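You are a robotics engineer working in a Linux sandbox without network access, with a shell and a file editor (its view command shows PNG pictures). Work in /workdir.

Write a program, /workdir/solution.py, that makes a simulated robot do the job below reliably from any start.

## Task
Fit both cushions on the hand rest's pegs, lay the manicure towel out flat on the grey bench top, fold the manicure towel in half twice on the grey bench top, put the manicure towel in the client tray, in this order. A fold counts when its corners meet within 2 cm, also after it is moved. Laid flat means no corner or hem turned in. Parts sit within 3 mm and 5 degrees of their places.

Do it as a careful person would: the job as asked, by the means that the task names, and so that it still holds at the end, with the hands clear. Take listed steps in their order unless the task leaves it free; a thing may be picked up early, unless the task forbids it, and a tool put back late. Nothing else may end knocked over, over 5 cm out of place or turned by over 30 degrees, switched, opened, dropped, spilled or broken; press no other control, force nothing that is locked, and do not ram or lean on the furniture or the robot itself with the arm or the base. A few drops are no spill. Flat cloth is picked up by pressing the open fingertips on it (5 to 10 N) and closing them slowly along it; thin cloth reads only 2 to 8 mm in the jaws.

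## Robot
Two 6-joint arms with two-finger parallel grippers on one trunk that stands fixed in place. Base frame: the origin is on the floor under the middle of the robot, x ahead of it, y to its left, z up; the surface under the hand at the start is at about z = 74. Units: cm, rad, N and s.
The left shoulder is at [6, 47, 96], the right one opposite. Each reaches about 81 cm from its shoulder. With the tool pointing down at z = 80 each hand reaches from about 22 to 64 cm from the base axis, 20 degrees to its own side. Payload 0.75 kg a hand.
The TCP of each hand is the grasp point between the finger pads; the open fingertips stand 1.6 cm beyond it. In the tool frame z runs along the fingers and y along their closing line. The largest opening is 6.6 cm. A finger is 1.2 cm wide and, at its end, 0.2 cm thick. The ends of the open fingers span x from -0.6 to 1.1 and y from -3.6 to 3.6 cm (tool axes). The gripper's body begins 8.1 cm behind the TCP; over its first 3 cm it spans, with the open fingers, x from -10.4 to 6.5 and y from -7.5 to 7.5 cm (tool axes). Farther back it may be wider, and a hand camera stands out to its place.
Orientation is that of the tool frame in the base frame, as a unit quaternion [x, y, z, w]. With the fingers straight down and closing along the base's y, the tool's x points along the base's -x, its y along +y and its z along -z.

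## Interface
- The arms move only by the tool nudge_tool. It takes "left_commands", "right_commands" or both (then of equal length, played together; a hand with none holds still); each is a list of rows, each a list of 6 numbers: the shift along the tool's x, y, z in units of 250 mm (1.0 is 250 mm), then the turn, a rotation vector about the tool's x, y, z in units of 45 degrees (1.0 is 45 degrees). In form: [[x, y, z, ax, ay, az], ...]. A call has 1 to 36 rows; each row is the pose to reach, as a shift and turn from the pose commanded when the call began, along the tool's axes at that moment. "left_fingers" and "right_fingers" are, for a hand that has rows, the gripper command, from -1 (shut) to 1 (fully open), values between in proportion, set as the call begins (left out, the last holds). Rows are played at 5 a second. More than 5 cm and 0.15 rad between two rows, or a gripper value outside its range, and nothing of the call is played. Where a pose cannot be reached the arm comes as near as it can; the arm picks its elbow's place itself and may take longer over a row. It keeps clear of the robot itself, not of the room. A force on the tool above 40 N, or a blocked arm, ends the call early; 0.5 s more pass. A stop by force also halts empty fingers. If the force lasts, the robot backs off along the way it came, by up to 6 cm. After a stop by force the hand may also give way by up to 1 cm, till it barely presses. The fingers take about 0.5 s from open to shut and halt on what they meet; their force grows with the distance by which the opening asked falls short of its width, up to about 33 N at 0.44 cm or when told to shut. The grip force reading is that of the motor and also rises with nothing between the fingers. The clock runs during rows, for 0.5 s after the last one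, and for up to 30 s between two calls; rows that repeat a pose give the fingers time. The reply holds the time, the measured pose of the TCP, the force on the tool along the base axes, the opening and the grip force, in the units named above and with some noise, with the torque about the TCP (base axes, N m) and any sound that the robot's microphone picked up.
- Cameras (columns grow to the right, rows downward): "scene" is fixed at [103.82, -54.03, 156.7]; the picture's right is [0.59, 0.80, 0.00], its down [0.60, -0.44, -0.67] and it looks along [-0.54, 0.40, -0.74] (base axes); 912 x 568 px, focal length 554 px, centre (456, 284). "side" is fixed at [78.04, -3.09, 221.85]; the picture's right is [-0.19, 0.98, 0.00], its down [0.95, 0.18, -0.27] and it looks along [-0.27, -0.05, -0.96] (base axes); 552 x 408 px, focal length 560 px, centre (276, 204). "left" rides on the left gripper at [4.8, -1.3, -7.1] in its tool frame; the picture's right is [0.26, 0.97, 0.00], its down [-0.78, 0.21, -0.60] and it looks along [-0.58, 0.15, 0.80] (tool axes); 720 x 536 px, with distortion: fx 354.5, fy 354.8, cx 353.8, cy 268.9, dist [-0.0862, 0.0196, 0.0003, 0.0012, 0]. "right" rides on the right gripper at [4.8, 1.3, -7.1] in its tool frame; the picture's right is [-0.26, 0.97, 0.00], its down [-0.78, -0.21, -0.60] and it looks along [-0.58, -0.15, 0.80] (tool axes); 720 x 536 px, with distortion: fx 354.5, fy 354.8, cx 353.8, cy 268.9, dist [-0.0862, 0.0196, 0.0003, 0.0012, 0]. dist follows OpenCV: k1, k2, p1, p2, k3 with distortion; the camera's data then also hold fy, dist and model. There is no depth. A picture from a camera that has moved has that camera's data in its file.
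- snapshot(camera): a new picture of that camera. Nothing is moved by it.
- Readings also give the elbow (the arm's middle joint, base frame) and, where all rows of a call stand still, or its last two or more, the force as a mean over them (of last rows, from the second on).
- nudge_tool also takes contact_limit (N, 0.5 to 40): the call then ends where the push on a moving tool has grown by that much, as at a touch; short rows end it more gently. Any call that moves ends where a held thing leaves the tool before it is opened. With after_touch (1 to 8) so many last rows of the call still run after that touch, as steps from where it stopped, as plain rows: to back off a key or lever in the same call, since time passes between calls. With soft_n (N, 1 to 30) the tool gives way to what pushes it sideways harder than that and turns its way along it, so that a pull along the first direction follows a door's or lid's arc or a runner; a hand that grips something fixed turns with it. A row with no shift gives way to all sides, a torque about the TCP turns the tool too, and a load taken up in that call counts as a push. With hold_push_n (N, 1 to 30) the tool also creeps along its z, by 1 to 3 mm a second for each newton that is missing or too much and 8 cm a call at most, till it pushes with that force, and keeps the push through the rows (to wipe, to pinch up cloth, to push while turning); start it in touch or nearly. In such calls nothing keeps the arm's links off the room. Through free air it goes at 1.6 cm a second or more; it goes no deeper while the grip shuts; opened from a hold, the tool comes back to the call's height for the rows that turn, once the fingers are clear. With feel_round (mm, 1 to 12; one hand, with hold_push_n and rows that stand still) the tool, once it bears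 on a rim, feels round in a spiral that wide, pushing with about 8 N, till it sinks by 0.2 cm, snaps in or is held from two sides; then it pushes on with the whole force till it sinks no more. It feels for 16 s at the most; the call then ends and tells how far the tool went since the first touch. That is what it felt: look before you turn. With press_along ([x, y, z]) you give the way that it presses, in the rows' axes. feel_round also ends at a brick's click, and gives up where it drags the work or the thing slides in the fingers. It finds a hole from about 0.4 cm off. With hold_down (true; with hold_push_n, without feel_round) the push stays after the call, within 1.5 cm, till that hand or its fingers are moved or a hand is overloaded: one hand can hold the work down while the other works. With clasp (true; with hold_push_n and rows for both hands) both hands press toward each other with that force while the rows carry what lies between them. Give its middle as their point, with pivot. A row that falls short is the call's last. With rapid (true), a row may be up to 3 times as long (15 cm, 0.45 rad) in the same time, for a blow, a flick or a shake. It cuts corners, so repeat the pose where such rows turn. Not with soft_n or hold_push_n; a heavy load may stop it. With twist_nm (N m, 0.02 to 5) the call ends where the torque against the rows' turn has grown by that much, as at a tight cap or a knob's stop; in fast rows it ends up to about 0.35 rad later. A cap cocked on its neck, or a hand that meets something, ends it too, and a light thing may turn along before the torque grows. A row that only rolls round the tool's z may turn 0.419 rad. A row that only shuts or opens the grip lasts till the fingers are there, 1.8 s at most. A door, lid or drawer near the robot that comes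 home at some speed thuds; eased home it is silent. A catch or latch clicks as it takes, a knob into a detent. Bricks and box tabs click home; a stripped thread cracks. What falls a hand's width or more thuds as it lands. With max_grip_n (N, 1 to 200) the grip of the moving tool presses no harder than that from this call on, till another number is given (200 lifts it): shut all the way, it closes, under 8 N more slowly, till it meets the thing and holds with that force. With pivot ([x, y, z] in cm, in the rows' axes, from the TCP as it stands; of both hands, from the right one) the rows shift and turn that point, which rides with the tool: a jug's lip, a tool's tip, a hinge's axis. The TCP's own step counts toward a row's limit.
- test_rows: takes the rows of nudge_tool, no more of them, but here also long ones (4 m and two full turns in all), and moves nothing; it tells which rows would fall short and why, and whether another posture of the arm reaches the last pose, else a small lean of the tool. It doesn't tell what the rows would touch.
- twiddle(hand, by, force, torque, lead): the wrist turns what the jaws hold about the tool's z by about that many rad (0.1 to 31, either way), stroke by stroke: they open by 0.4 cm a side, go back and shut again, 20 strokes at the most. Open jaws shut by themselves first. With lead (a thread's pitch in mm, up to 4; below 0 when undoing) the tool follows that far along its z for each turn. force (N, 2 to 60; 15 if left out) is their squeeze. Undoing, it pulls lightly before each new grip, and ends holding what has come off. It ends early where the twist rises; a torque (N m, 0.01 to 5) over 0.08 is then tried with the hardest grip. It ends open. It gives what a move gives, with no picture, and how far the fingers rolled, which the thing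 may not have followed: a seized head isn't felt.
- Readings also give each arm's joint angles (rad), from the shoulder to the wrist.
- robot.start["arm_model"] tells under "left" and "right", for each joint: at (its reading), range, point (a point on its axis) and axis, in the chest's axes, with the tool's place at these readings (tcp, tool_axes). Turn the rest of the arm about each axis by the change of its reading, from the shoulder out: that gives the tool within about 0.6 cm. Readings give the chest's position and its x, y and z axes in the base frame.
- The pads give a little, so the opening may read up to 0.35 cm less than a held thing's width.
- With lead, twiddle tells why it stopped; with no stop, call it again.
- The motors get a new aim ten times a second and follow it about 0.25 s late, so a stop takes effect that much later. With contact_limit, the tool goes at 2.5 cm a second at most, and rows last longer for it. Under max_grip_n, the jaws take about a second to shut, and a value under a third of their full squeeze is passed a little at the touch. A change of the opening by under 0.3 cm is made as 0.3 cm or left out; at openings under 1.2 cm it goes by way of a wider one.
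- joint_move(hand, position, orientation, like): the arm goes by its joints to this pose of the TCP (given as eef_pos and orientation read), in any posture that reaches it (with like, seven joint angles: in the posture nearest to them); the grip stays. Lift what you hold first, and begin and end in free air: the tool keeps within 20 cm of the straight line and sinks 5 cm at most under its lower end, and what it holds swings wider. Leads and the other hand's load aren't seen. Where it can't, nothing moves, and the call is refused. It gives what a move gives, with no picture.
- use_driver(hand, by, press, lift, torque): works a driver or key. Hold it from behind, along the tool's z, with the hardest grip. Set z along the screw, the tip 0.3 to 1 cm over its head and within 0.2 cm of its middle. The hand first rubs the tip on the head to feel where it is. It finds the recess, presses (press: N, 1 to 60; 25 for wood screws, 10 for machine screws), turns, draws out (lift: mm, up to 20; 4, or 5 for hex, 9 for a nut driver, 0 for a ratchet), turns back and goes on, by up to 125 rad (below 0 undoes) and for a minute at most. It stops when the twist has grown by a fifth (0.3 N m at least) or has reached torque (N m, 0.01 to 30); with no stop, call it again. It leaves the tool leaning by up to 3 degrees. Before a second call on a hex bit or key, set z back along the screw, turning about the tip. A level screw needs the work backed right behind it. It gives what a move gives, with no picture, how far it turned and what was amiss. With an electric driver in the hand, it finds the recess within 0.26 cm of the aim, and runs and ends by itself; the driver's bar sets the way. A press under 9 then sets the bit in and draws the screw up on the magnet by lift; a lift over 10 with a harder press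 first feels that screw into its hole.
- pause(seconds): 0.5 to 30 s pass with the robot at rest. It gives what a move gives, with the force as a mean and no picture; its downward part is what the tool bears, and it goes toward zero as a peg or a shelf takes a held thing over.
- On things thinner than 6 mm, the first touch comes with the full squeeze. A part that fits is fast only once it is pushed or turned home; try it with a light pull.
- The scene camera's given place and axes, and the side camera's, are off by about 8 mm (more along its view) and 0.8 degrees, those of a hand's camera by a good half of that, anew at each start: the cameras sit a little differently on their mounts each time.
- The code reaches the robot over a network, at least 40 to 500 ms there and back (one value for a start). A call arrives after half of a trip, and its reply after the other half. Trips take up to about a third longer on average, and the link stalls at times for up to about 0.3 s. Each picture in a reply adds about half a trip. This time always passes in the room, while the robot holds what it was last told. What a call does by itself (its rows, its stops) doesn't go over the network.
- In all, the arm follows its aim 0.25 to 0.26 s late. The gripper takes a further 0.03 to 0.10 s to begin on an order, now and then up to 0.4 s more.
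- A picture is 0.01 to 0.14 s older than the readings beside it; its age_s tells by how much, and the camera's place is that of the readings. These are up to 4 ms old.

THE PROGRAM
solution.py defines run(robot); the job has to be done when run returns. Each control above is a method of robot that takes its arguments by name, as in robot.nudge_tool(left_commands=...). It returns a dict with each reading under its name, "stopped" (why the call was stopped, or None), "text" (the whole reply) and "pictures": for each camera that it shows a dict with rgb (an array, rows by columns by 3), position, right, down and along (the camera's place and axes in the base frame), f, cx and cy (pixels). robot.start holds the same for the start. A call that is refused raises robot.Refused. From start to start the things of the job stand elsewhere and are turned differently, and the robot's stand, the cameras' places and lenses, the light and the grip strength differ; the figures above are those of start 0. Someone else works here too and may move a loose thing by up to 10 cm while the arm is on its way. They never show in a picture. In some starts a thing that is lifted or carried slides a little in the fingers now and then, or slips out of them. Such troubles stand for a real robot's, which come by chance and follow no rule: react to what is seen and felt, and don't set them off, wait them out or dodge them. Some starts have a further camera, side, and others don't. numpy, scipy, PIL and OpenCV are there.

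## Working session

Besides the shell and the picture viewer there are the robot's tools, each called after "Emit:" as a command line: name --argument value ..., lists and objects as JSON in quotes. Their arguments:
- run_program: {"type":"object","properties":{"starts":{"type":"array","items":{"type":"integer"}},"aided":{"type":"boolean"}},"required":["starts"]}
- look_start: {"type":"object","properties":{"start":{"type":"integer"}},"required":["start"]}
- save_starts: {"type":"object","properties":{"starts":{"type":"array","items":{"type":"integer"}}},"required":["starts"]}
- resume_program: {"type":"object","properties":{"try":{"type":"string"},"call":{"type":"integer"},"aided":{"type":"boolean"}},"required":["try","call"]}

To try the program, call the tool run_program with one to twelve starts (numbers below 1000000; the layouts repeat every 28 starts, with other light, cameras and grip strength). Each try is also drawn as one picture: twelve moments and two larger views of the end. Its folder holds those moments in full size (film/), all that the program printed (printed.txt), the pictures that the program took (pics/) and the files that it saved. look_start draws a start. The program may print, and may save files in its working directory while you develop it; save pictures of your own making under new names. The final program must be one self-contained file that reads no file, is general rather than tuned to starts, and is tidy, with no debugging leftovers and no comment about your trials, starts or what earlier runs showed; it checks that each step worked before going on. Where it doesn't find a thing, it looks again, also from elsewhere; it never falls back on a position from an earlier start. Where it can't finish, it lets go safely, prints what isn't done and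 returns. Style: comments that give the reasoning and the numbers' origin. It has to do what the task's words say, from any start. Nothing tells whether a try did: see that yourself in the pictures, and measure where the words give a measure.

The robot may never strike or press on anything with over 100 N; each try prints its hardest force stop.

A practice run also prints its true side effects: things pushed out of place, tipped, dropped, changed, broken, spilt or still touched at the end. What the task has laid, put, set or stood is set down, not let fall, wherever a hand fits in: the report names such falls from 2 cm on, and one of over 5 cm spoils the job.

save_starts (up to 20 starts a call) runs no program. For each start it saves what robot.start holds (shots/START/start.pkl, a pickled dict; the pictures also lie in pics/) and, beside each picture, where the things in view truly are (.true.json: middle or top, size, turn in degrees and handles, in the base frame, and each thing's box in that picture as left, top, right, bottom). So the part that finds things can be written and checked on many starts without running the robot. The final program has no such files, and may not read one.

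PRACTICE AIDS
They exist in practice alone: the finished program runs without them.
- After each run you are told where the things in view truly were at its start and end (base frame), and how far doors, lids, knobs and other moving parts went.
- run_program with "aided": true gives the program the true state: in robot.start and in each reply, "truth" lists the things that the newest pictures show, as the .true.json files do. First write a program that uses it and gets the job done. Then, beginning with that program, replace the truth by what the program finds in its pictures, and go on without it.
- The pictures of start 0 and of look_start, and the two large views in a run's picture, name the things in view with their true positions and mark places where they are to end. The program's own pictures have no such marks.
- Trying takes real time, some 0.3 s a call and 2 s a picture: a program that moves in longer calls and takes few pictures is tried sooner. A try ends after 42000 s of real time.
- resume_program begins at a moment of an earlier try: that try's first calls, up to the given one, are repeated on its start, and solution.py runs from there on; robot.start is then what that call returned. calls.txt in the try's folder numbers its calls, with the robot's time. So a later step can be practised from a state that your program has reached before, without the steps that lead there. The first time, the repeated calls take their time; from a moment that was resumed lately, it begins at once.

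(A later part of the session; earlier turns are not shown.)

```bash
cd /workdir; cat src/75_room.py src/80_cloth.py
```

```text
# ---------------------------------------------------------------- the tray and the free space

def rectangle(half, count):
    """Points along the four sides of a rectangle, short of its corners, and their outward normals."""
    normals = np.array([[1.0, 0], [0, 1], [-1, 0], [0, -1]])[:, None]
    along = np.linspace(-0.8, 0.8, count)[:, None] * normals[..., ::-1]
    return (normals + along) * half, normals + 0 * along


def placed(place, points):
    """Points of a thing's own plan, put where it stands."""
    return points @ about_z(place[2])[:2, :2].T + place[:2]


def unplaced(place, points):
    return (points - place[:2]) @ about_z(place[2])[:2, :2]


def light_at(view, points, height):
    """The log brightness at places over the bench; nan where they are hidden or out of view."""
    heights = np.full(points.shape[:-1] + (1,), BENCH_Z + height)
    pixels, seen = view.pixels(np.concatenate([points, heights], -1))
    light = sample(view.brightness, pixels)
    return np.where(seen & (light > DARK), np.log(light + 1), np.nan)


def spot_tray(view):
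    """The place where a rectangle of the tray's size is brighter inside on all sides, or None."""
    low, high = SEARCH_AREA[0] - 20, SEARCH_AREA[1] + 20
    xs, ys = np.arange(low[0], high[0], 0.5), np.arange(low[1], high[1], 0.5)
    light = light_at(view, grid(xs, ys).reshape(len(xs), len(ys), 2), TRAY_RIM / 2)
    middles = grid(*[np.arange(a, b) for a, b in zip(*SEARCH_AREA)])
    rim, outward = rectangle(TRAY_HALF, 7)
    best = (0.3, None)  # the tray's inside is some 40 % brighter than the bench
    for yaw in np.radians(np.arange(0, 180, 6)):
        cells = [2 * (middles[:, None, None] + placed([0, 0, yaw], rim + by * outward) - low) + 0.5
                 for by in (-2.2, 1.5)]
        inside, outside = (light[tuple(np.moveaxis(c.astype(int), -1, 0))] for c in cells)
        sides = np.nan_to_num(np.clip(inside - outside, -0.4, 0.4)).mean(-1)
        scores = sides.mean(-1) + sides.min(-1)
        if scores.max() > best[0]:
            best = (scores.max(), np.r_[middles[scores.argmax()], yaw])
    return best[1]


def measure_tray(view, place):
    """The tray's place by its rim, seen from over it; None if the rim is not near `place`."""
    rim, outward = (a.reshape(-1, 2) for a in rectangle(TRAY_HALF, 25))
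    values = {"tray": np.array(place)}
    for reach in (3.0, 1.2, 0.8):
        steps = np.arange(-reach, reach, 0.1)
        points = placed(values["tray"], rim[:, None] + steps[:, None] * outward[:, None])
        light = light_at(view, points, TRAY_RIM)
        fall = np.nan_to_num(light[:, :-4] - light[:, 4:])
        edge = points[np.arange(len(rim)), fall.argmax(1) + 2][fall.max(1) > 0.15]
        if len(edge) < 35:
            return None

        def misfit(values, scale):
            return box_distance(unplaced(values["tray"], edge), TRAY_HALF)
        robust_fit([(["tray"], misfit)], values, {"tray": (place, PLACE_PRIOR)}, (reach / 2, 0.2))
    log("tray", values["tray"], len(edge), np.percentile(np.abs(misfit(values, 1)), [50, 75]))  # DEBUG
    return values["tray"] if np.median(np.abs(misfit(values, 1))) < 0.4 else None


def find_tray(rig, expected=None):
    """Spot the tray, unless its place is roughly known, and measure it from the right hand."""
    for place in chain([expected], map(spot_tray, views_from_anywhere(rig))):
        if place is None:
            continue
        middle = at_height(place, 0)
        heading = bearing(rig, "right", middle)
        rig.rise(["right"], 14)
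        poses = (rig.gaze("right", middle + np.r_[ahead * direction(heading), 0], heading, lean, 40)
                 for ahead, lean in ((8, -0.25), (8, -0.1), (4, 0.05), (0, 0.2)))
        pose = max(poses, key=lambda pose: min(rig.arms["right"].ease(pose), 0.5) - (pose.p[0] < 22))
        rig.travel({"right": pose}, grips={"right": MAX_OPENING})
        close = rig.look("right")
        for guess in (spot_tray(close), place):
            measured = None if guess is None else measure_tray(close, guess)
            if measured is not None:
                return measured
    raise Failed("the tray is not to be seen")


def find_bench_edge(rig):
    """x of the bench's near edge: where the floor, or the robot, gives way to plain grey."""
    xs, ys = np.arange(8, 50, 0.25), np.arange(-30, 31, 2)
    for view in views_from_anywhere(rig):
        pixels, seen = view.pixels(grid(xs, ys, [BENCH_Z]))
        red, blue, light = (sample(a, pixels) for a in (view.red, view.blue, view.brightness))
        grey = seen & (np.abs(red) < 0.06) & (np.abs(blue) < 0.09) & (light > DARK)
        grey &= light > 0.65 * np.median(light[grey]) if grey.any() else False
        grey, seen = (a.reshape(len(xs), len(ys)) for a in (grey, seen))
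        step = np.where(grey, 1, -1.0 * seen).mean(1)
        rise = np.correlate(step, np.repeat([-1, 1], 12) / 24, "valid")
        if rise.max() > 0.35:
            return xs[rise.argmax() + 12]
    raise Failed("the bench's edge is not to be seen")


class Room:
    """Where on the bench the towel is worked on, and where the tray is and belongs."""

    def __init__(self, rig):
        self.edge = find_bench_edge(rig)
        self.rest = placed(rig.values["rest"], grid([-1, 1], [-1, 1]) * REST_HALF).min(0)
        rest_x, rest_y = self.rest  # its near right corner
        # The spread towel lies lengthwise near the edge, 1.5 cm short of the rest.  Nearer to
        # the robot than x = 24 the hands cannot work.
        self.sheet = np.array([max(self.edge + 2, 24), min(rest_y - TOWEL_LONG / 2 - 1.5, -4)])
        # The towel is trailed along the lane between the edge and the rest, as far as the right
        # hand still reaches its tip.  The bench goes on for 39 cm from the rest's right end.
        self.lane = max((self.edge + rest_x) / 2, self.edge + 6, 26)
        self.lane_end = min(rest_y + 35, 45)
        # The tray stands clear of the towel, turned the way that the folded towel arrives.
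        self.tray_aside = np.array([max(self.edge + 18, 49), self.sheet[1] - 41, np.radians(-30)])
        self.tray_home = self.tray = None


def tray_change(tray, goal):
    return np.r_[goal[:2] - tray[:2], wrap(goal[2] - tray[2], np.pi)]


def locate_tray(rig, room, expected=None):
    """Measure the tray.  Where somebody else has shifted it, its home shifts with it."""
    tray = find_tray(rig, expected)
    if room.tray_home is None:
        room.tray_home = tray
    elif room.tray is not None and norm(tray[:2] - room.tray[:2]) > 2:
        room.tray_home = room.tray_home + tray_change(room.tray, tray)
    room.tray = tray


def twist_in_jaws(change, yaw, point):
    """The torque about a point of the tray that sliding it takes, per unit of friction."""
    floor = grid(np.linspace(-0.85, 0.85, 7), np.linspace(-0.8, 0.8, 5)) * TRAY_HALF
    slip = unit(change[:2] @ about_z(yaw)[:2, :2] + change[2] * floor[:, ::-1] * [-1, 1])
    lever = floor - point
    return abs((lever[:, 0] * slip[:, 1] - lever[:, 1] * slip[:, 0]).mean())


def tray_route(rig, tray, goal, cloth):
    """The right hand's poses that slide the tray to a goal, holding it by a wall.

    The jaws pass on little torque, so the grip is chosen where a plain pull does most of the
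    turning.  It keeps off `cloth`, the outline of a towel in the tray's own plan.
    """
    arm, options = rig.arms["right"], []
    change = tray_change(tray, goal)
    places = tray + np.linspace(0, 1, 9)[:, None] * change
    for rim, outward in zip(*(a.reshape(-1, 2) for a in rectangle(TRAY_HALF, 5))):
        twist = np.mean([twist_in_jaws(change, place[2], rim) for place in places[::4]])
        ahead = placed([0, 0, places[4, 2]], rim) @ unit(change[:2])
        gap = norm(cloth - (rim - 1.5 * outward)).min(initial=2.0)
        for turn in (-np.pi / 2, np.pi / 2):
            grip = tip_pose(np.r_[rim - 0.3 * outward, TRAY_FLOOR + 0.7],
                            tool_axes(angle_of(outward) + turn))
            route = [flat_pose(place) @ grip for place in places]
            rolls = [arm.joints(pose)[5] for pose in route]
            ease = min(min(arm.ease(pose), arm.ease(pose.shifted(6 * UP)), (pose.p[0] - 24) / 4)
                       for pose in route)
            score = min(ease, 0.5) - 0.08 * twist + 0.01 * ahead + gap - 0.03 * np.abs(rolls).max()
            options.append((score - 9 * (ease < 0 or np.abs(np.diff(rolls)).max() > 1), route))
            options[-1] += (rim, twist)  # DEBUG
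    score, route = max(options, key=lambda option: option[0])[:2]
    log("  route", score, max(options, key=lambda option: option[0])[2:], change)  # DEBUG
    if score < -5:
        raise Failed("the tray is out of reach")
    return route


def slide_tray(rig, room, goal, cloth):
    """Take the tray by a wall and slide it over the bench, unless it is no longer there."""
    route = tray_route(rig, room.tray, goal, cloth)
    rig.rise(["right"], 10)
    rig.travel({"right": route[0].shifted(6 * UP)}, grips={"right": 2.8}, max_grip_n=33)
    rig.settle("right", route[0].shifted(2 * UP), 0.25)
    spotted = spot_tray(rig.look("scene"))
    log("  spotted", spotted)  # DEBUG
    if spotted is not None and 3.5 < norm(spotted[:2] - room.tray[:2]) < 12:
        locate_tray(rig, room, spotted)
        return
    rig.move("right", route[0], speed=1.0)
    rig.grip("right", 0)
    log("  wall", rig.arms["right"].opening)  # DEBUG
    if rig.arms["right"].opening > 0.05:
        room.tray = None
        rig.move("right", *route[1:], speed=1.5)
        log("  slid", rig.pose("right").p - route[-1].p, np.degrees(rotvec(rig.pose("right").R @ route[-1].R.T)), rig.arms["right"].opening)  # DEBUG
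    rig.grip("right", 2.6)
    locate_tray(rig, room, goal if room.tray is None else None)


def move_tray(rig, room, goal, within, cloth=np.zeros((0, 2))):
    """Slide the tray until it is within some cm and 10 degrees of what `goal()` gives."""
    locate_tray(rig, room, room.tray)
    for _ in range(6):
        off = tray_change(room.tray, goal())
        if norm(off[:2]) < within and abs(off[2]) < np.radians(10):
            return
        slide_tray(rig, room, goal(), cloth)
    raise Failed("the tray does not slide to where it should")


# ---------------------------------------------------------------- handling cloth

PRESS = 8.0             # N on the open fingertips; the task gives 5 to 10
CLOTH_IN_JAWS = 0.08    # shut on nothing the jaws read about 0, on a pinch of one layer 0.15 to 0.25


def reach_pose(rig, hand, point, wanted=None, at=TIP):
    """The tool's point `at` put at a place, as near to the wanted turn as the arm holds with ease.

    Where the arm needs more reach, the tool leans away from its shoulder.
    """
    arm, outward = rig.arms[hand], bearing(rig, hand, point)
    wanted = tool_axes(outward) if wanted is None else wanted
    turns = [about_z(outward) @ about_y(-tilt) @ about_z(-outward) @ wanted
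             for tilt in np.radians(np.arange(0, 90, 3))]
    poses = [Pose(point - axes @ at, axes) for axes in turns]
    return next((pose for pose in poses if arm.ease(pose) > 0.6), max(poses, key=arm.ease))


def level_pose(rig, hand, xy, heading, opening, period=np.pi, stiffness=1.2):
    """Fingertips on the bench with the closing line level, turned as near as may be to a heading.

    With a period of pi the opposite heading does as well.
    """
    arm, outward = rig.arms[hand], bearing(rig, hand, xy)
    best = (-np.inf, None)
    for turn in wrap(heading - outward + np.radians(np.arange(0, 360, 5))):
        off = abs(wrap(outward + turn - heading, period))
        for lean in np.radians(np.arange(-20, 56, 5)):
            score = -stiffness * off - abs(lean) - 0.1 * abs(turn)
            if score < best[0]:
                continue
            pose = tip_pose(at_height(xy, 0), tool_axes(outward + turn, lean))
            ease = min(arm.ease(pose), arm.ease(pose.shifted(4 * UP)))
            score -= 2 * max(0.6 - ease, 0) + 9 * (ease < 0)
            if score > best[0]:
                score -= 1.5 * max(0.7 - clearance(pose, opening, [rest_obstacle(rig)]), 0)
                best = max(best, (score, pose), key=lambda option: option[0])
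    if arm.ease(best[1]) < 0 or clearance(best[1], opening, [rest_obstacle(rig)]) < -0.5:
        raise Failed("the towel is out of reach")
    return best[1]


def bear(rig, hand, point, roll=0.0, force=PRESS, rows=2):
    """Push the fingertips down at a point and roll them about it; the roll and height reached."""
    axes, out = rig.pose(hand).R, unit(point - rig.arms[hand].shoulder)
    # The arm is softest about its shoulder: pushed that way round, the fingers do not slide.
    way = unit(np.cross(np.cross(UP, out), out))
    shift = (point - rig.tips(hand)) * [1, 1, 0]
    turn = roll * unit(np.cross(axes[:, 1], UP))
    row = np.r_[shift @ axes / 25, turn @ axes / (np.pi / 4)].tolist()
    rig.send({hand + "_commands": [row] * rows}, None,
             {"hold_push_n": force, "press_along": (way @ axes).tolist(), "pivot": TIP.tolist()})
    return np.arcsin(rig.pose(hand).R[2, 1]), rig.tips(hand)[2]


def press(rig, hand, pose, within=0.12):
    """Come down on the cloth where a pose puts the open fingertips, and bear on both alike.

    Rocked to either side, the hand rises by the side's fingertip; the two heights tell the
    roll at which both touch.
    """
    point = pose.apply(TIP)
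    rig.settle(hand, pose.shifted(1.6 * UP), within)
    rig.move(hand, pose.shifted(0.4 * UP), speed=0.4)
    roll, _ = bear(rig, hand, point, rows=6)
    first_roll, first_height = bear(rig, hand, point, 0.035 - roll)
    roll, height = bear(rig, hand, point, -0.04 - first_roll)
    level = (first_roll + roll) / 2 + (height - first_height) / (rig.arms[hand].opening + 0.7)
    level = np.clip(level, -0.04, 0.035)
    for _ in range(4):
        if abs(level - roll) < within / 24:
            break
        roll, _ = bear(rig, hand, point, level - roll)
    log("  press", hand, rig.tips(hand) - point, "level %.1f roll %.1f" % tuple(np.degrees([level, roll])), "head %.0f lean %.0f" % (np.degrees(angle_of(pose.R[:, 1])) - 90, np.degrees(np.arccos(-pose.R[2, 2]))))  # DEBUG


def relieve(rig, hand):
    """Take back the push on the bench."""
    bear(rig, hand, rig.tips(hand), force=1, rows=7)


def hover(rig, hand, gap):
    """From bearing on the cloth to a small gap over it; the shoulder's friction takes some tries."""
    raised = rig.pose(hand).shifted(gap * UP)
    relieve(rig, hand)
    for _ in range(7):
        if rig.pose(hand).p[2] > raised.p[2] - 0.12:
            break
        rig.move(hand, raised, speed=0.5)
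    log("  hover %.2f" % (rig.pose(hand).p[2] - raised.p[2] + gap))  # DEBUG


def shut(rig, hands):
    """Close slowly along the cloth, which rises between the fingers, then squeeze."""
    rig.hold(hands, 5, {hand: 0 for hand in hands}, max_grip_n=12)
    rig.hold(hands, 1, {hand: 0 for hand in hands}, max_grip_n=33)
    log("  shut", hands, [rig.arms[hand].opening for hand in hands])  # DEBUG


def holds(rig, hands):
    return all(rig.arms[hand].opening > CLOTH_IN_JAWS for hand in hands)


def check_hold(rig, hands):
    if not holds(rig, hands):
        raise Failed("the towel has slipped out of the fingers")


def pinch(rig, hand, xy, heading, opening, **options):
    """Pinch the cloth at a place, in a ridge along a heading; whether the jaws hold it."""
    pose = level_pose(rig, hand, xy, heading, opening, **options)
    rig.rise([hand], 10)
    rig.travel({hand: pose.shifted(10 * UP)}, grips={hand: opening}, max_grip_n=33)
    press(rig, hand, pose, within=0.3)
    shut(rig, [hand])
    relieve(rig, hand)
    return holds(rig, [hand])


def unpinch(rig, hands, opening, stroke=0.0):
    """Undo pinches the way they were made: the fingers open on the bench and spread the ridge.

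    Meanwhile they may stroke toward the robot, still pressing.
    """
    for hand in hands:
        bear(rig, hand, rig.tips(hand), force=5, rows=6)
    shifts = np.outer(np.minimum(np.arange(1, 8) / 6, 1), [-stroke, 0, 0])
    rig.send({hand + "_commands": np.c_[shifts @ rig.pose(hand).R / 25, 0 * shifts].tolist()
              for hand in hands}, {hand: opening for hand in hands}, {})
    rig.follow({hand: [rig.pose(hand).shifted(4 * UP)] for hand in hands}, speed=1.0)


def release(rig, hands):
    """Open only a little, since the fingers would take the cloth along, and draw them out."""
    rig.hold(hands, 3, {hand: 2.5 for hand in hands})
    rig.follow({hand: [rig.pose(hand).shifted(-4 * rig.pose(hand).R[:, 2])] for hand in hands}, speed=1.5)


def carry(rig, stations, speed):
    """Both hands in step through stations, each a pose for either hand."""
    rig.follow({hand: [station[hand] for station in stations] for hand in HANDS}, speed=speed)


def span(rig):
    return norm(rig.tips("left") - rig.tips("right"))


def stretch(rig):
    """Draw the hands apart until the cloth between them holds them back, then ease it again.

    The arms give way by about 1 cm for 5 N, and that shows in their readings.
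    """
    def part(by):
        way = unit(rig.tips("left") - rig.tips("right"))
        carry(rig, [{hand: rig.pose(hand).shifted(side(hand) * by / 2 * way) for hand in HANDS}], 0.5)
    missing = 0.0
    for _ in range(10):
        wanted = span(rig) + 1.8
        part(1.8)
        check_hold(rig, HANDS)
        missing = max(missing + wanted - span(rig) - 0.15, 0)   # friction takes a little each time
        log("  stretch %.2f %.2f" % (span(rig), missing), rig.arms["left"].force, rig.arms["right"].force, [rig.arms[h].opening for h in HANDS])  # DEBUG
        if missing > 0.7:
            break
    part(-missing)
    log("  eased %.2f" % span(rig))  # DEBUG


def shake(rig):
    """Two quick swings, which throw open what has only caught on other cloth."""
    rig.play({hand: [rig.pose(hand).shifted([swing, 0, 0]) for swing in [3, 3, -3, -3] * 2 + [0] * 3]
              for hand in HANDS}, rapid=True)


def lay(rig, station, length, ramp, speed=2.5, over=1.0, end=0.6):
    """Lay down cloth that hangs by `length` from both hands, hem first.

    station(distance, height) gives the hands' poses that far before their end.  The hem
    touches during a shallow ramp and is drawn along, so that it cannot turn under.  Then the
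    hands come down as fast as they advance, and the cloth unrolls without sliding.
    """
    knee = length - 2.5
    carry(rig, [station(knee + ramp, length + 5)], 2)
    rig.hold(HANDS, 3)
    check_hold(rig, HANDS)
    carry(rig, [station(knee + ramp, length + over)], 1)
    tw(rig, "  lay start")  # DEBUG
    carry(rig, [station(knee + ramp / 2, (length + over + knee) / 2), station(knee, knee),
                station((knee + 1) / 2, (knee + 1.5) / 2), station(1, 1.5)], speed)
    carry(rig, [station(0, end)], 1)
    tw(rig, "  laid")  # DEBUG
    check_hold(rig, HANDS)


def part_hands(rig):
    """Up and apart, from where the hands stand back to back."""
    rig.follow({hand: [rig.pose(hand).shifted([0, 9 * side(hand), 9])] for hand in HANDS}, speed=2)


def let_go(rig, room):
    """Set down whatever cloth is held, and clear the bench of both hands."""
    keeper = [hand for hand in HANDS if CLOTH_IN_JAWS < rig.arms[hand].opening < 2
              and rig.tips(hand)[2] > BENCH_Z + 3][:1]
    free = [hand for hand in HANDS if hand not in keeper]
    rig.hold(free, 3, {hand: max(rig.arms[hand].opening, 3.0) for hand in free})
    if span(rig) < 25:
        rig.rise(HANDS, 5)
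        part_hands(rig)
    rig.park(free)
    for hand in keeper:
        spot = (room.lane, -2)
        rig.rise([hand], 12)
        rig.travel({hand: reach_pose(rig, hand, at_height(spot, 12))})
        rig.move(hand, reach_pose(rig, hand, at_height(spot, 1.5)), speed=1.5)
        release(rig, [hand])
        rig.park([hand])
```

```bash
cd /workdir; cat src/82_sight.py
```

```text
# ---------------------------------------------------------------- seeing the towel

Patch = namedtuple("Patch", "place half flaw")  # a rectangle of cloth and how far its edge strays
Tip = namedtuple("Tip", "place outward")        # a corner of the cloth and the way that it points
FREE_RAY = unit(np.array([0, -0.42, 1]))    # the middle of the band that the fingers leave free


def view_pose(rig, hand, xy, heading, distance, lean=0.0):
    """The tool pose that shows a place on the bench clear of the fingers."""
    at = rig.arms[hand].mount.apply(distance * FREE_RAY)
    return reach_pose(rig, hand, at_height(xy, 0), tool_axes(heading, lean), at)


def look_down(rig, spots, distance, lean=0.0):
    """Each hand's view of its spot, given as place and heading."""
    rig.rise(list(spots), 11)
    rig.travel({hand: view_pose(rig, hand, *spot, distance, lean) for hand, spot in spots.items()},
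               grips={hand: MAX_OPENING for hand in spots})
    return {hand: rig.look(hand) for hand in spots}


def towel_edge(view, height=0.2):
    """The towel's outline in a view as places on the bench, but for where something hides it."""
    tint = cv2.GaussianBlur(view.rgb @ np.float32(TINTS["towel"]), (0, 0), 0.7)
    rest = cv2.dilate(view.mask("brass") * (view.blue < -0.45) | view.mask("cushion"), np.ones((9, 9)))
    edge = [np.zeros((0, 2))]
    for contour in view.contours("towel"):
        points, outward = snap_to_edge(contour, tint)
        # A contact shadow is dark only for some pixels, a finger for many.
        true = np.max([sample(view.brightness, points + k * outward) for k in (5, 12)], 0) > DARK
        true &= sample(view.fingers | rest, points + 3 * outward) == 0
        true &= ((contour > 4) & (contour < view.size - 5)).all(1)
        if true.sum() > 20:
            edge.append(view.on_plane(points[true], height))
    edge = np.concatenate(edge)
    return edge[((edge > SEARCH_AREA[0] - 5) & (edge < SEARCH_AREA[1] + 5)).all(1)]


def towel_spots(view, margin):
    """Places on a 1 cm grid that are covered by the towel, up to `margin` inside its outline."""
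    xs, ys = (np.arange(low, high) for low, high in zip(*SEARCH_AREA))
    pixels, seen = view.pixels(grid(xs, ys, [BENCH_Z + 1]))
    covered = seen & (sample(view.mask("towel"), pixels) > 0)
    depth = distance_transform_edt(covered.reshape(len(xs), len(ys))).ravel()
    return grid(xs, ys)[depth >= np.clip(depth.max(), 2, margin)]


def find_tip(points, near, within):
    """The tip of an outline near a roughly known one; it points along the middle of its flanks."""
    points = points[norm(points - near.place) < within + 4.5]
    close = points[norm(points - near.place) < within]
    if len(close) < 20:
        raise Failed("the towel's tip is not where it should be")
    place = close[np.argmax(close @ direction(near.outward))]
    flanks = points[np.abs(norm(points - place) - 3.5) < 1.0] - place
    if len(flanks) < 2:
        return Tip(place, near.outward)
    turns = wrap(np.arctan2(-flanks[:, 1], -flanks[:, 0]) - near.outward)
    return Tip(place, near.outward + (turns.min() + turns.max()) / 2)


def fit_patch(points, place, half, spread=1.0, scales=(4, 2, 0.7, 0.25)):
    """The rectangle that an outline follows, from a guess of its place and half sizes."""
    points = points[box_distance(unplaced(place, points), half) < 10]
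    if len(points) < 100:
        raise Failed("the towel is not where it was laid")
    values = {"place": np.array(place, float), "half": np.array(half, float)}

    def misfit(values, scale):
        return box_distance(unplaced(values["place"], points), values["half"])
    robust_fit([(["place", "half"], misfit)], values,
               {"place": (values["place"], PLACE_PRIOR), "half": (values["half"], spread)}, scales)
    # Ten edge points are under 1 cm of outline; fewer may be specks.
    flaw = np.sort(np.abs(misfit(values, 1)))[-10]
    log("  patch", values["place"][:2], "%.1f" % np.degrees(values["place"][2]), 2 * values["half"], len(points), np.percentile(misfit(values, 1), [0.5, 5, 50, 95, 99.5]), "flaw %.2f" % flaw)  # DEBUG
    return Patch(values["place"], values["half"], flaw)


def survey_patch(rig, place, half, distance, height):
    """A rectangle of cloth seen from over both of its ends, and each hand's part of its outline.

    The cameras sit 15 degrees round on the hands; the lean puts them right over the edges.
    """
    spots = {hand: (placed(place, np.array([0, side(hand) * (half[1] - 3)])),
                    place[2] - side(hand) * np.radians(105)) for hand in HANDS}
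    views = look_down(rig, spots, distance, lean=-0.12)
    edges = {hand: towel_edge(view, height) for hand, view in views.items()}
    # Seen at a slant from the other end, raised edges would be misplaced.
    edges = {hand: edge[side(hand) * unplaced(place, edge)[:, 1] > -4] for hand, edge in edges.items()}
    return fit_patch(np.concatenate(list(edges.values())), place, half), edges


def refit_patch(patch, points, scales=(0.7, 0.25)):
    """A patch moved onto a part of its outline, as one hand has seen it."""
    return fit_patch(points, patch.place, patch.half, spread=0.03, scales=scales)


def corner_of(patch, x, y, inset=0.0):
    """A patch's corner by the signs of its x and y, or a point that far inside it."""
    return placed(patch.place, (patch.half - inset / np.sqrt(2)) * [x, y])


def find_flaps(rig, view):
    """Up to two tips of the cloth that lies beyond the hands, the right one first.

    A tip is the outermost point for a wide fan of directions; each comes with their middle.
    """
    middle = (rig.tips("left") + rig.tips("right"))[:2] / 2
    points = np.r_[towel_edge(view) - middle, [[0, 0]]]
    points = points[norm(points) < 36]
    angles = np.radians(np.arange(-75, 76, 3))
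    outermost = points[np.argmax(points @ direction(angles), 0)]
    tips = []
    for fan in sorted(norm(outermost[:, None] - outermost) < 1.2, key=sum, reverse=True):
        tip = outermost[fan].mean(0)
        if fan.sum() >= 4 and tip[0] > 9 and all(norm(middle + tip - t.place) > 6 for t in tips):
            tips.append(Tip(middle + tip, angles[fan].mean()))
    log("  flaps", view.camera, [(t.place - middle, int(np.degrees(t.outward))) for t in tips])  # DEBUG
    return sorted(tips[:2], key=lambda tip: tip.place[1])


def hem_contrast(view, start, way):
    """How clearly a thin line shows on the towel for 10 cm from a place on, about along a way.

    The line is the side of a hem that lies on other cloth.
    """
    light = np.log(view.rgb.mean(-1) + 6)
    cloth = cv2.morphologyEx(view.mask("towel"), cv2.MORPH_CLOSE, np.ones((5, 5), np.uint8))
    along, across = np.linspace(1, 11, 72)[:, None], np.arange(-2, 2, 0.06)
    best = 0.0
    for skew in np.arange(-0.25, 0.26, 0.02):
        offsets = (across + skew * along)[..., None]
        points = start + along[..., None] * way + offsets * way[::-1] * [1, -1]
        pixels = view.pixels(np.dstack([points, np.full(offsets.shape, BENCH_Z + 0.3)]))[0]
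        strips = sample(light, pixels).reshape(6, -1, len(across)).mean(1)
        lines = gaussian_filter1d(strips, 7, axis=1) - gaussian_filter1d(strips, 1, axis=1)
        on_cloth = sample(cloth, pixels).reshape(6, -1, len(across)).all(1)
        lines *= gaussian_filter1d(on_cloth * 1.0, 7, axis=1) > 0.98
        best = max(best, np.abs(np.median(lines, 0))[18:-18].max())
    return best


def upper_flap(view, tips):
    """The side of the flap that lies on top: from the notch between the tips its hem runs on."""
    right, left = tips["right"].place, tips["left"].place
    middle, to_left, gap = (left + right) / 2, unit(left - right), norm(left - right)
    edge = np.r_[towel_edge(view), [middle]]
    between = edge[(norm(edge - middle) < 0.6 * gap) & (np.abs((edge - middle) @ to_left) < 0.4 * gap)]
    notch = between[np.argmin(between @ (to_left[::-1] * [1, -1]))]
    ring = edge[np.abs(norm(edge - notch) - 3) < 1] - notch
    scores = {}
    for hand, tip in tips.items():
        flank = ring[side(hand) * ring @ to_left > 0]
        way = -unit(flank.mean(0) if len(flank) else tip.place - notch)
        # A hem that faces away from the camera hardly shows even if it is on top.
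        facing = side(hand) * way[::-1] * [-1, 1] @ unit(view.pose.p[:2] - notch)
        scores[hand] = hem_contrast(view, notch, way) - 0.012 * np.clip(3 * facing, 0, 1)
        log("  hem", hand, notch - middle, "%.0f %.3f %.2f" % (np.degrees(angle_of(way)), hem_contrast(view, notch, way), facing))  # DEBUG
    return max(scores, key=scores.get)
```

```bash
cd /workdir; cat src/85_spread.py
```

```text
# ---------------------------------------------------------------- spreading the towel
#
# Trailed from any point, the towel ends in a corner; trailed from that one, in the opposite
# corner.  Held by these two it hangs in two flaps, whose tips are the other corners.  One
# hand changes over to such a tip, and the towel hangs open from a long edge.  Corners that
# were pinched like that come down twisted, but those that hung free lie flat; so the towel is
# laid with these toward the robot, taken up neatly along their hem, and laid once more.

DIAGONAL = np.hypot(TOWEL_LONG, TOWEL_SHORT)
CORNER_PINCHES = ((3.5, 5.0), (3.0, 4.2), (4.0, 5.5))   # how far inside a tip, and the opening
SHEET_HALF = np.array([TOWEL_SHORT, TOWEL_LONG]) / 2
EDGE_OPENING = 5.2      # for a pinch at an edge of the spread towel
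LIP = 1.4               # the cloth left outside a pinch along the hem, for a fingertip to stand on


def pinch_heap(rig, hand):
    """Pinch the towel, however it lies, on the side that is nearest to a hand's shoulder."""
    def nearest(view):
        spots = towel_spots(view, 4.0)
        return min(spots, key=lambda spot: norm(spot - rig.arms[hand].shoulder[:2]), default=None)
    for _ in range(4):
        spot = next((s for s in map(nearest, views_from_anywhere(rig)) if s is not None), None)
        if spot is None:
            raise Failed("the towel is not to be seen")
        # With the fingers leaning by 30 degrees an arm reaches 68 cm.
        if hand == "left" and norm(spot - rig.arms[hand].shoulder[:2]) > 66:
            return False
        heading = bearing(rig, hand, spot)
        rig.park([other(hand)])
        spot = nearest(look_down(rig, {hand: (spot + 2 * direction(heading), heading)}, 32)[hand])
        log("heap", hand, spot)  # DEBUG
        if spot is not None and pinch(rig, hand, spot, heading, 5.5, stiffness=0.3):
            return True
        rig.park([hand])
    raise Failed("the fingers do not get hold of the towel")


def take_heap(rig, room):
    """The towel in the left hand; if that cannot reach it, the right one draws it over first."""
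    for _ in range(3):
        if pinch_heap(rig, "left"):
            return
        pinch_heap(rig, "right")
        rig.rise(["right"], 12, speed=1.5)
        rig.travel({"right": reach_pose(rig, "right", at_height((room.lane, 2), 12))}, speed=2.5)
        rig.move("right", reach_pose(rig, "right", at_height((room.lane, 4), 1.5)), speed=1.5)
        release(rig, ["right"])
        rig.park(["right"])
        tw(rig, "fetched")  # DEBUG
    raise Failed("the towel stays out of the left hand's reach")


def pinch_tip(rig, hand, tip, within=9.0):
    """Look closely at a tip that is known to within some cm, and pinch it."""
    for depth, opening in CORNER_PINCHES:
        spot = (tip.place - 4 * direction(tip.outward), bearing(rig, hand, tip.place))
        tip = find_tip(towel_edge(look_down(rig, {hand: spot}, 25)[hand]), tip, within)
        log(" tip", hand, tip.place, "%.0f" % np.degrees(tip.outward))  # DEBUG
        if pinch(rig, hand, tip.place - depth * direction(tip.outward), tip.outward, opening):
            return
    raise Failed("the fingers do not get hold of the towel's tip")


def trail(rig, room):
    """Let the towel hang from the left hand and draw it out along the lane; its far tip.

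    From a corner it hangs by 44 cm.  That tip touches on a shallow ramp and is drawn along.
    """
    rig.rise(["left"], 14, speed=2)
    rig.rise(["right"], 14)
    shoulder = rig.arms["left"].shoulder
    # At that height the arm reaches 70 cm; beyond y = -16 the towel would hang on the right hand.
    first = max(shoulder[1] - np.sqrt(70.5 ** 2 - (room.lane - shoulder[0]) ** 2), -16)
    way = [at_height((room.lane, y), height)
           for y, height in ((first, DIAGONAL - 1), (room.lane_end - 42, 40), (room.lane_end, 1.2))]
    rig.travel({"left": reach_pose(rig, "left", way[0]),
                "right": view_pose(rig, "right", (room.lane, 3), np.pi / 2, 62, lean=0.55)},
               grips={"right": MAX_OPENING})
    rig.hold(["left"], 5)
    tw(rig, "hang")  # DEBUG
    check_hold(rig, ["left"])
    rig.move("left", *[reach_pose(rig, "left", point) for point in np.linspace(*way[1:], 7)], speed=2.5)
    check_hold(rig, ["left"])
    edge = towel_edge(rig.look("right")) - way[-1][:2]
    tw(rig, "trailed")  # DEBUG
    if len(edge) < 20:
        raise Failed("the trailed towel is not to be seen")
    farthest = edge[norm(edge).argmax()]
    return Tip(way[-1][:2] + farthest, angle_of(farthest))


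def take_diagonal(rig, room, trailed):
    """From a hold in the left hand, already trailed so many times, to two opposite corners."""
    for count in range(trailed, 7):
        tip = trail(rig, room)
        if count == 0:
            move_tray(rig, room, lambda: room.tray_aside, 2.0)
            tw(rig, "tray aside")  # DEBUG
        length = norm(tip.place - rig.tips("left")[:2])
        log("trail", count, tip.place, "%.1f" % length)  # DEBUG
        # From 3.5 cm inside a corner the opposite one is 45 cm away and the next farthest 38,
        # but the bend round the fingers may take up 8 cm.  The second tip is mostly a corner.
        if count > 0 and length > (40.5 if count == 1 else 35):
            pinch_tip(rig, "right", tip)
            return
        release(rig, ["left"])
        pinch_tip(rig, "left", tip)
    raise Failed("the towel does not trail from a corner")


def corner_station(rig, middle, width):
    """Both hands' poses for holding two corners on either side of a point."""
    return {hand: reach_pose(rig, hand, middle + [0, side(hand) * width / 2, 0],
                             tool_axes(-side(hand) * np.pi / 4, 0.1)) for hand in HANDS}


def hoist(rig, room):
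    """Lift the towel clear of the bench with both hands and pull it taut; their distance."""
    rig.rise(HANDS, 15, speed=2)
    rig.travel(corner_station(rig, at_height(room.sheet + [7, 0], 36), span(rig) - 0.5), speed=2)
    stretch(rig)
    tw(rig, "  up")  # DEBUG
    return span(rig)


def shake_out(rig, end, way, short=0.0):
    """Shake the hoisted towel and lay it down, going `way` along x.

    It hangs by 22 cm both from a diagonal and from a long edge.  The hands stop `short`
    before and over their end.
    """
    def station(distance, height):
        middle = at_height(end - [way * max(distance, short), 0], max(height, short))
        return corner_station(rig, middle, width)
    width = span(rig) - 0.5
    shake(rig)
    lay(rig, station, 22, ramp=7, speed=3.2)


def change_over(rig, room):
    """Lay down the towel that hangs from its diagonal, and move one hand to the upper flap's tip."""
    end = np.array([max(room.edge + 1.5, 26), room.sheet[1]])
    shake_out(rig, end, -1)
    views = {camera: rig.look(camera) for camera in rig.fixed_cameras}
    found = max((find_flaps(rig, view) for view in views.values()), key=len)
    checkpoint(rig, "M", room=vars(room))  # DEBUG
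    if not found:
        raise Failed("the towel's flaps are not to be seen")
    if norm(found[0].place - found[-1].place) > 29:     # flaps' tips are 17 cm apart
        return  # it hangs from a long edge already
    if len(found) == 1:
        hand, tip = "left" if found[0].place[1] > end[1] else "right", found[0]
    else:
        tips = {"right": found[0], "left": found[1]}
        hand = upper_flap(views["scene"], tips)
        tip = tips[hand]
    log("upper", hand)  # DEBUG
    if hand == "left":  # its flap is hard to reach: draw it up to 5 cm short of the rest
        closer = np.array([max(room.edge, 26) - end[0], np.clip(end[1] + 16.5 - tip.place[1], 0, 8)])
        carry(rig, [{h: rig.pose(h).shifted(np.r_[closer, 0.3]) for h in HANDS}], 1.5)
        tip = Tip(tip.place + closer, tip.outward)
    release(rig, [hand])
    pinch_tip(rig, hand, tip, within=5)
    tw(rig, "adjacent")  # DEBUG


def take_long_edge(rig, room):
    """From a heap to the towel hoisted by the two ends of a long edge.

    Pinched 3.5 cm inside its corners, the diagonal spans up to 41.4 cm, a long edge 34.8 and
    a short one 22.6; cloth that winds round the fingers takes up some of that.
    """
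    take_heap(rig, room)
    take_diagonal(rig, room, 0)
    checkpoint(rig, "diag", room=vars(room))  # DEBUG
    diagonal = 30   # a shorter span is believed as long as the trail speaks for a diagonal
    for _ in range(6):
        width = hoist(rig, room)
        if width > diagonal:
            change_over(rig, room)
            diagonal = 36.5
        elif width > 26:
            return
        else:
            rig.hold(["right"], 3, {"right": MAX_OPENING})
            rig.move("right", rig.pose("right").shifted([0, -12, 6]))
            take_diagonal(rig, room, 2)
            diagonal = 30
    raise Failed("the hands do not get the ends of a long edge")


# ---------------------------------------------------------------- laying it flat

Curl = namedtuple("Curl", "hand tip depth")     # a corner that is turned in by some depth


def survey_sheet(rig, place):
    """The towel as it lies, each hand's part of its outline, and its curled corners.

    It is flat if there are none; where more than its corners is amiss, they are None.
    """
    sheet, edges = survey_patch(rig, place, SHEET_HALF, 28, 0.2)
    # A hem that is turned in by 1 cm takes that much from the outline.
    if sheet.flaw > 3.5 or np.abs(sheet.half - SHEET_HALF).max() > 0.45:
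        return sheet, edges, None
    curls = []
    for hand, edge in edges.items():
        own = refit_patch(sheet, edge)
        inside = -box_distance(unplaced(own.place, edge), own.half)
        for x in (-1, 1):
            tip = Tip(corner_of(own, x, side(hand)), own.place[2] + np.arctan2(side(hand), x))
            gaps = norm(edge - tip.place)
            log("  corner", hand, x, "%.2f %.2f" % (gaps.min(), inside[gaps < gaps.min() + 1].max()))  # DEBUG
            # A flat tip shows to within 0.3 cm.  One that is only hidden leaves no cut across it.
            if gaps.min() > 0.75 and inside[gaps < gaps.min() + 1].max() > 0.4:
                curls.append(Curl(hand, tip, gaps.min()))
    explained = 0.7 * max((curl.depth for curl in curls), default=0)
    return sheet, edges, curls if sheet.flaw < 0.85 + explained else None


def uncurl(rig, curl):
    """Turn a corner out and press it flat; False if the hand cannot get at it.

    The shut fingers hover inside the curl and open along the corner's diagonal, which moves
    one of them outward at an even height.
    """
    hand, outward = curl.hand, direction(curl.tip.outward)
    last = 0.7 + MAX_OPENING / 2    # from here the outer finger stands 0.7 cm inside the tip
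    first = max(last, 2 * curl.depth + 1.2)
    try:
        pose = level_pose(rig, hand, curl.tip.place - last * outward, curl.tip.outward + np.pi / 2,
                          MAX_OPENING, stiffness=5)
    except Failed:
        return False
    along = pose.R[:2, 1] @ outward
    if abs(along) < 0.97 or clearance(pose, MAX_OPENING, [rest_obstacle(rig)]) < 0.7:
        return False
    start = pose.shifted(np.r_[(last - first) * outward, 0])
    rig.rise([hand], 10)
    rig.travel({hand: start.shifted(10 * UP)}, grips={hand: 0.3})
    rig.settle(hand, start.shifted(1.6 * UP), 0.2)
    rig.move(hand, start.shifted(0.4 * UP), speed=0.4)
    bear(rig, hand, start.apply(TIP), rows=6)
    hover(rig, hand, 0.5)
    rig.hold([hand], 4, {hand: MAX_OPENING})
    rig.move(hand, Pose(np.r_[pose.p[:2], rig.pose(hand).p[2]], pose.R), speed=0.5)
    tw(rig, "  skimmed")  # DEBUG
    bear(rig, hand, pose.apply(TIP), roll=-0.03 * along, rows=10)
    tw(rig, "  pressed")  # DEBUG
    rig.move(hand, rig.pose(hand).shifted(5 * UP), speed=1.0)
    return True


def pinch_sheet(rig, patches, line):
    """Pinch both short edges `line` cm beyond their middles, each as its own hand has seen it."""
    pinches = {}
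    for hand, own in patches.items():
        xy = placed(own.place, np.array([line, side(hand) * (own.half[1] - 2)]))
        pinches[hand] = level_pose(rig, hand, xy, own.place[2] - side(hand) * np.pi / 2, EDGE_OPENING,
                                   period=2 * np.pi, stiffness=5)
    rig.travel({hand: pose.shifted(6 * UP) for hand, pose in pinches.items()},
               grips={hand: EDGE_OPENING for hand in HANDS}, max_grip_n=33)
    for hand in HANDS:
        press(rig, hand, pinches[hand])
    shut(rig, HANDS)
    tw(rig, "  pinched")  # DEBUG
    return pinches


def pinch_hem(rig, place, edges):
    """Pinch both ends of a ridge along the near hem, however the rest of the towel lies."""
    near = {hand: edge[unplaced(place, edge)[:, 0] < -2] for hand, edge in edges.items()}
    sheet = fit_patch(np.concatenate(list(near.values())), place, SHEET_HALF, spread=0.03)
    patches = {hand: refit_patch(sheet, edge[norm(edge - corner_of(sheet, -1, side(hand))) < 10],
                                 scales=(2, 0.7, 0.25)) for hand, edge in near.items()}
    hem = norm(corner_of(patches["left"], -1, 1) - corner_of(patches["right"], -1, -1))
    if abs(hem - TOWEL_LONG) > 7 or any(abs(own.place[2]) > 0.7 for own in patches.values()):
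        raise Failed("the towel has not opened out")
    return pinch_sheet(rig, patches, LIP + EDGE_OPENING / 2 - SHEET_HALF[0])


def lay_away(rig, room):
    """Lay the hoisted towel down with its free hem near the robot; its place."""
    hem = np.array([max(room.edge + 4, 27), room.sheet[1] - 1.5])
    # Stopping short keeps the left gripper's body over the cushions.
    shake_out(rig, hem + [22, 0], 1, short=4)
    release(rig, HANDS)
    return np.r_[hem + [SHEET_HALF[0], 0], 0]


def lay_sheet(rig, room, pinches):
    """Lift the towel by the ridge along its near hem and lay it out flat; its place."""
    def station(xy, height, width, tilt=0.0):
        return {hand: reach_pose(rig, hand, at_height(xy + [0, side(hand) * width / 2], height),
                                 about_y(tilt) @ square[hand]) for hand in HANDS}
    square = {hand: about_z(-wrap(angle_of(pose.R[:, 1]), np.pi)) @ pose.R for hand, pose in pinches.items()}
    end = room.sheet + [LIP + 8, 0]
    rig.rise(HANDS, 4, speed=1.5)
    carry(rig, [station(end + [3, 0], 28, span(rig) - 0.8)], 2)
    stretch(rig)
    width = span(rig)
    tw(rig, "  up")  # DEBUG
    shake(rig)
    # The fingers land backing off by 1 cm and pointing toward the robot, so that the lip of
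    # cloth under them lands that way too.  Then they tip over onto it and stroke the ridge out.
    lay(rig, lambda distance, height: station(end + [distance - 1, 0], max(height, 2), width, 0.2 * (height < 9)),
        TOWEL_SHORT - LIP - EDGE_OPENING, ramp=5, speed=3.2)
    carry(rig, [station(end - [0.3, 0], 0.9, width, 0.2), station(end, 0.5, width, -0.08)], 0.7)
    tw(rig, "  down")  # DEBUG
    unpinch(rig, HANDS, 4.0, stroke=6.5)
    return np.r_[room.sheet + [SHEET_HALF[0], 0], 0]


def flatten(rig, room):
    """From the towel hoisted by a long edge to the flat one's patch and outlines."""
    place, rounds = lay_away(rig, room), 0
    for _ in range(10):
        sheet, edges, curls = survey_sheet(rig, place)
        tw(rig, "sheet %s" % (curls and [(c.hand, round(c.depth, 2)) for c in curls]))  # DEBUG
        if curls == []:
            return sheet, edges
        checkpoint(rig, "rough%d" % _, room=vars(room), sheet=tuple(sheet), edges=edges, place=place)  # DEBUG
        rounds += 1
        if curls and rounds <= 2 and sum(uncurl(rig, curl) for curl in curls):
            continue
        pinches, rounds = pinch_hem(rig, place, edges), 0
        if not holds(rig, HANDS):
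            unpinch(rig, HANDS, EDGE_OPENING)
        elif curls and any(np.cos(curl.tip.outward) > 0 for curl in curls):
            hoist(rig, room)    # this turns the towel round: its far corners come near
            place = lay_away(rig, room)
        else:
            place = lay_sheet(rig, room, pinches)
    raise Failed("a corner or hem stays turned in")
```

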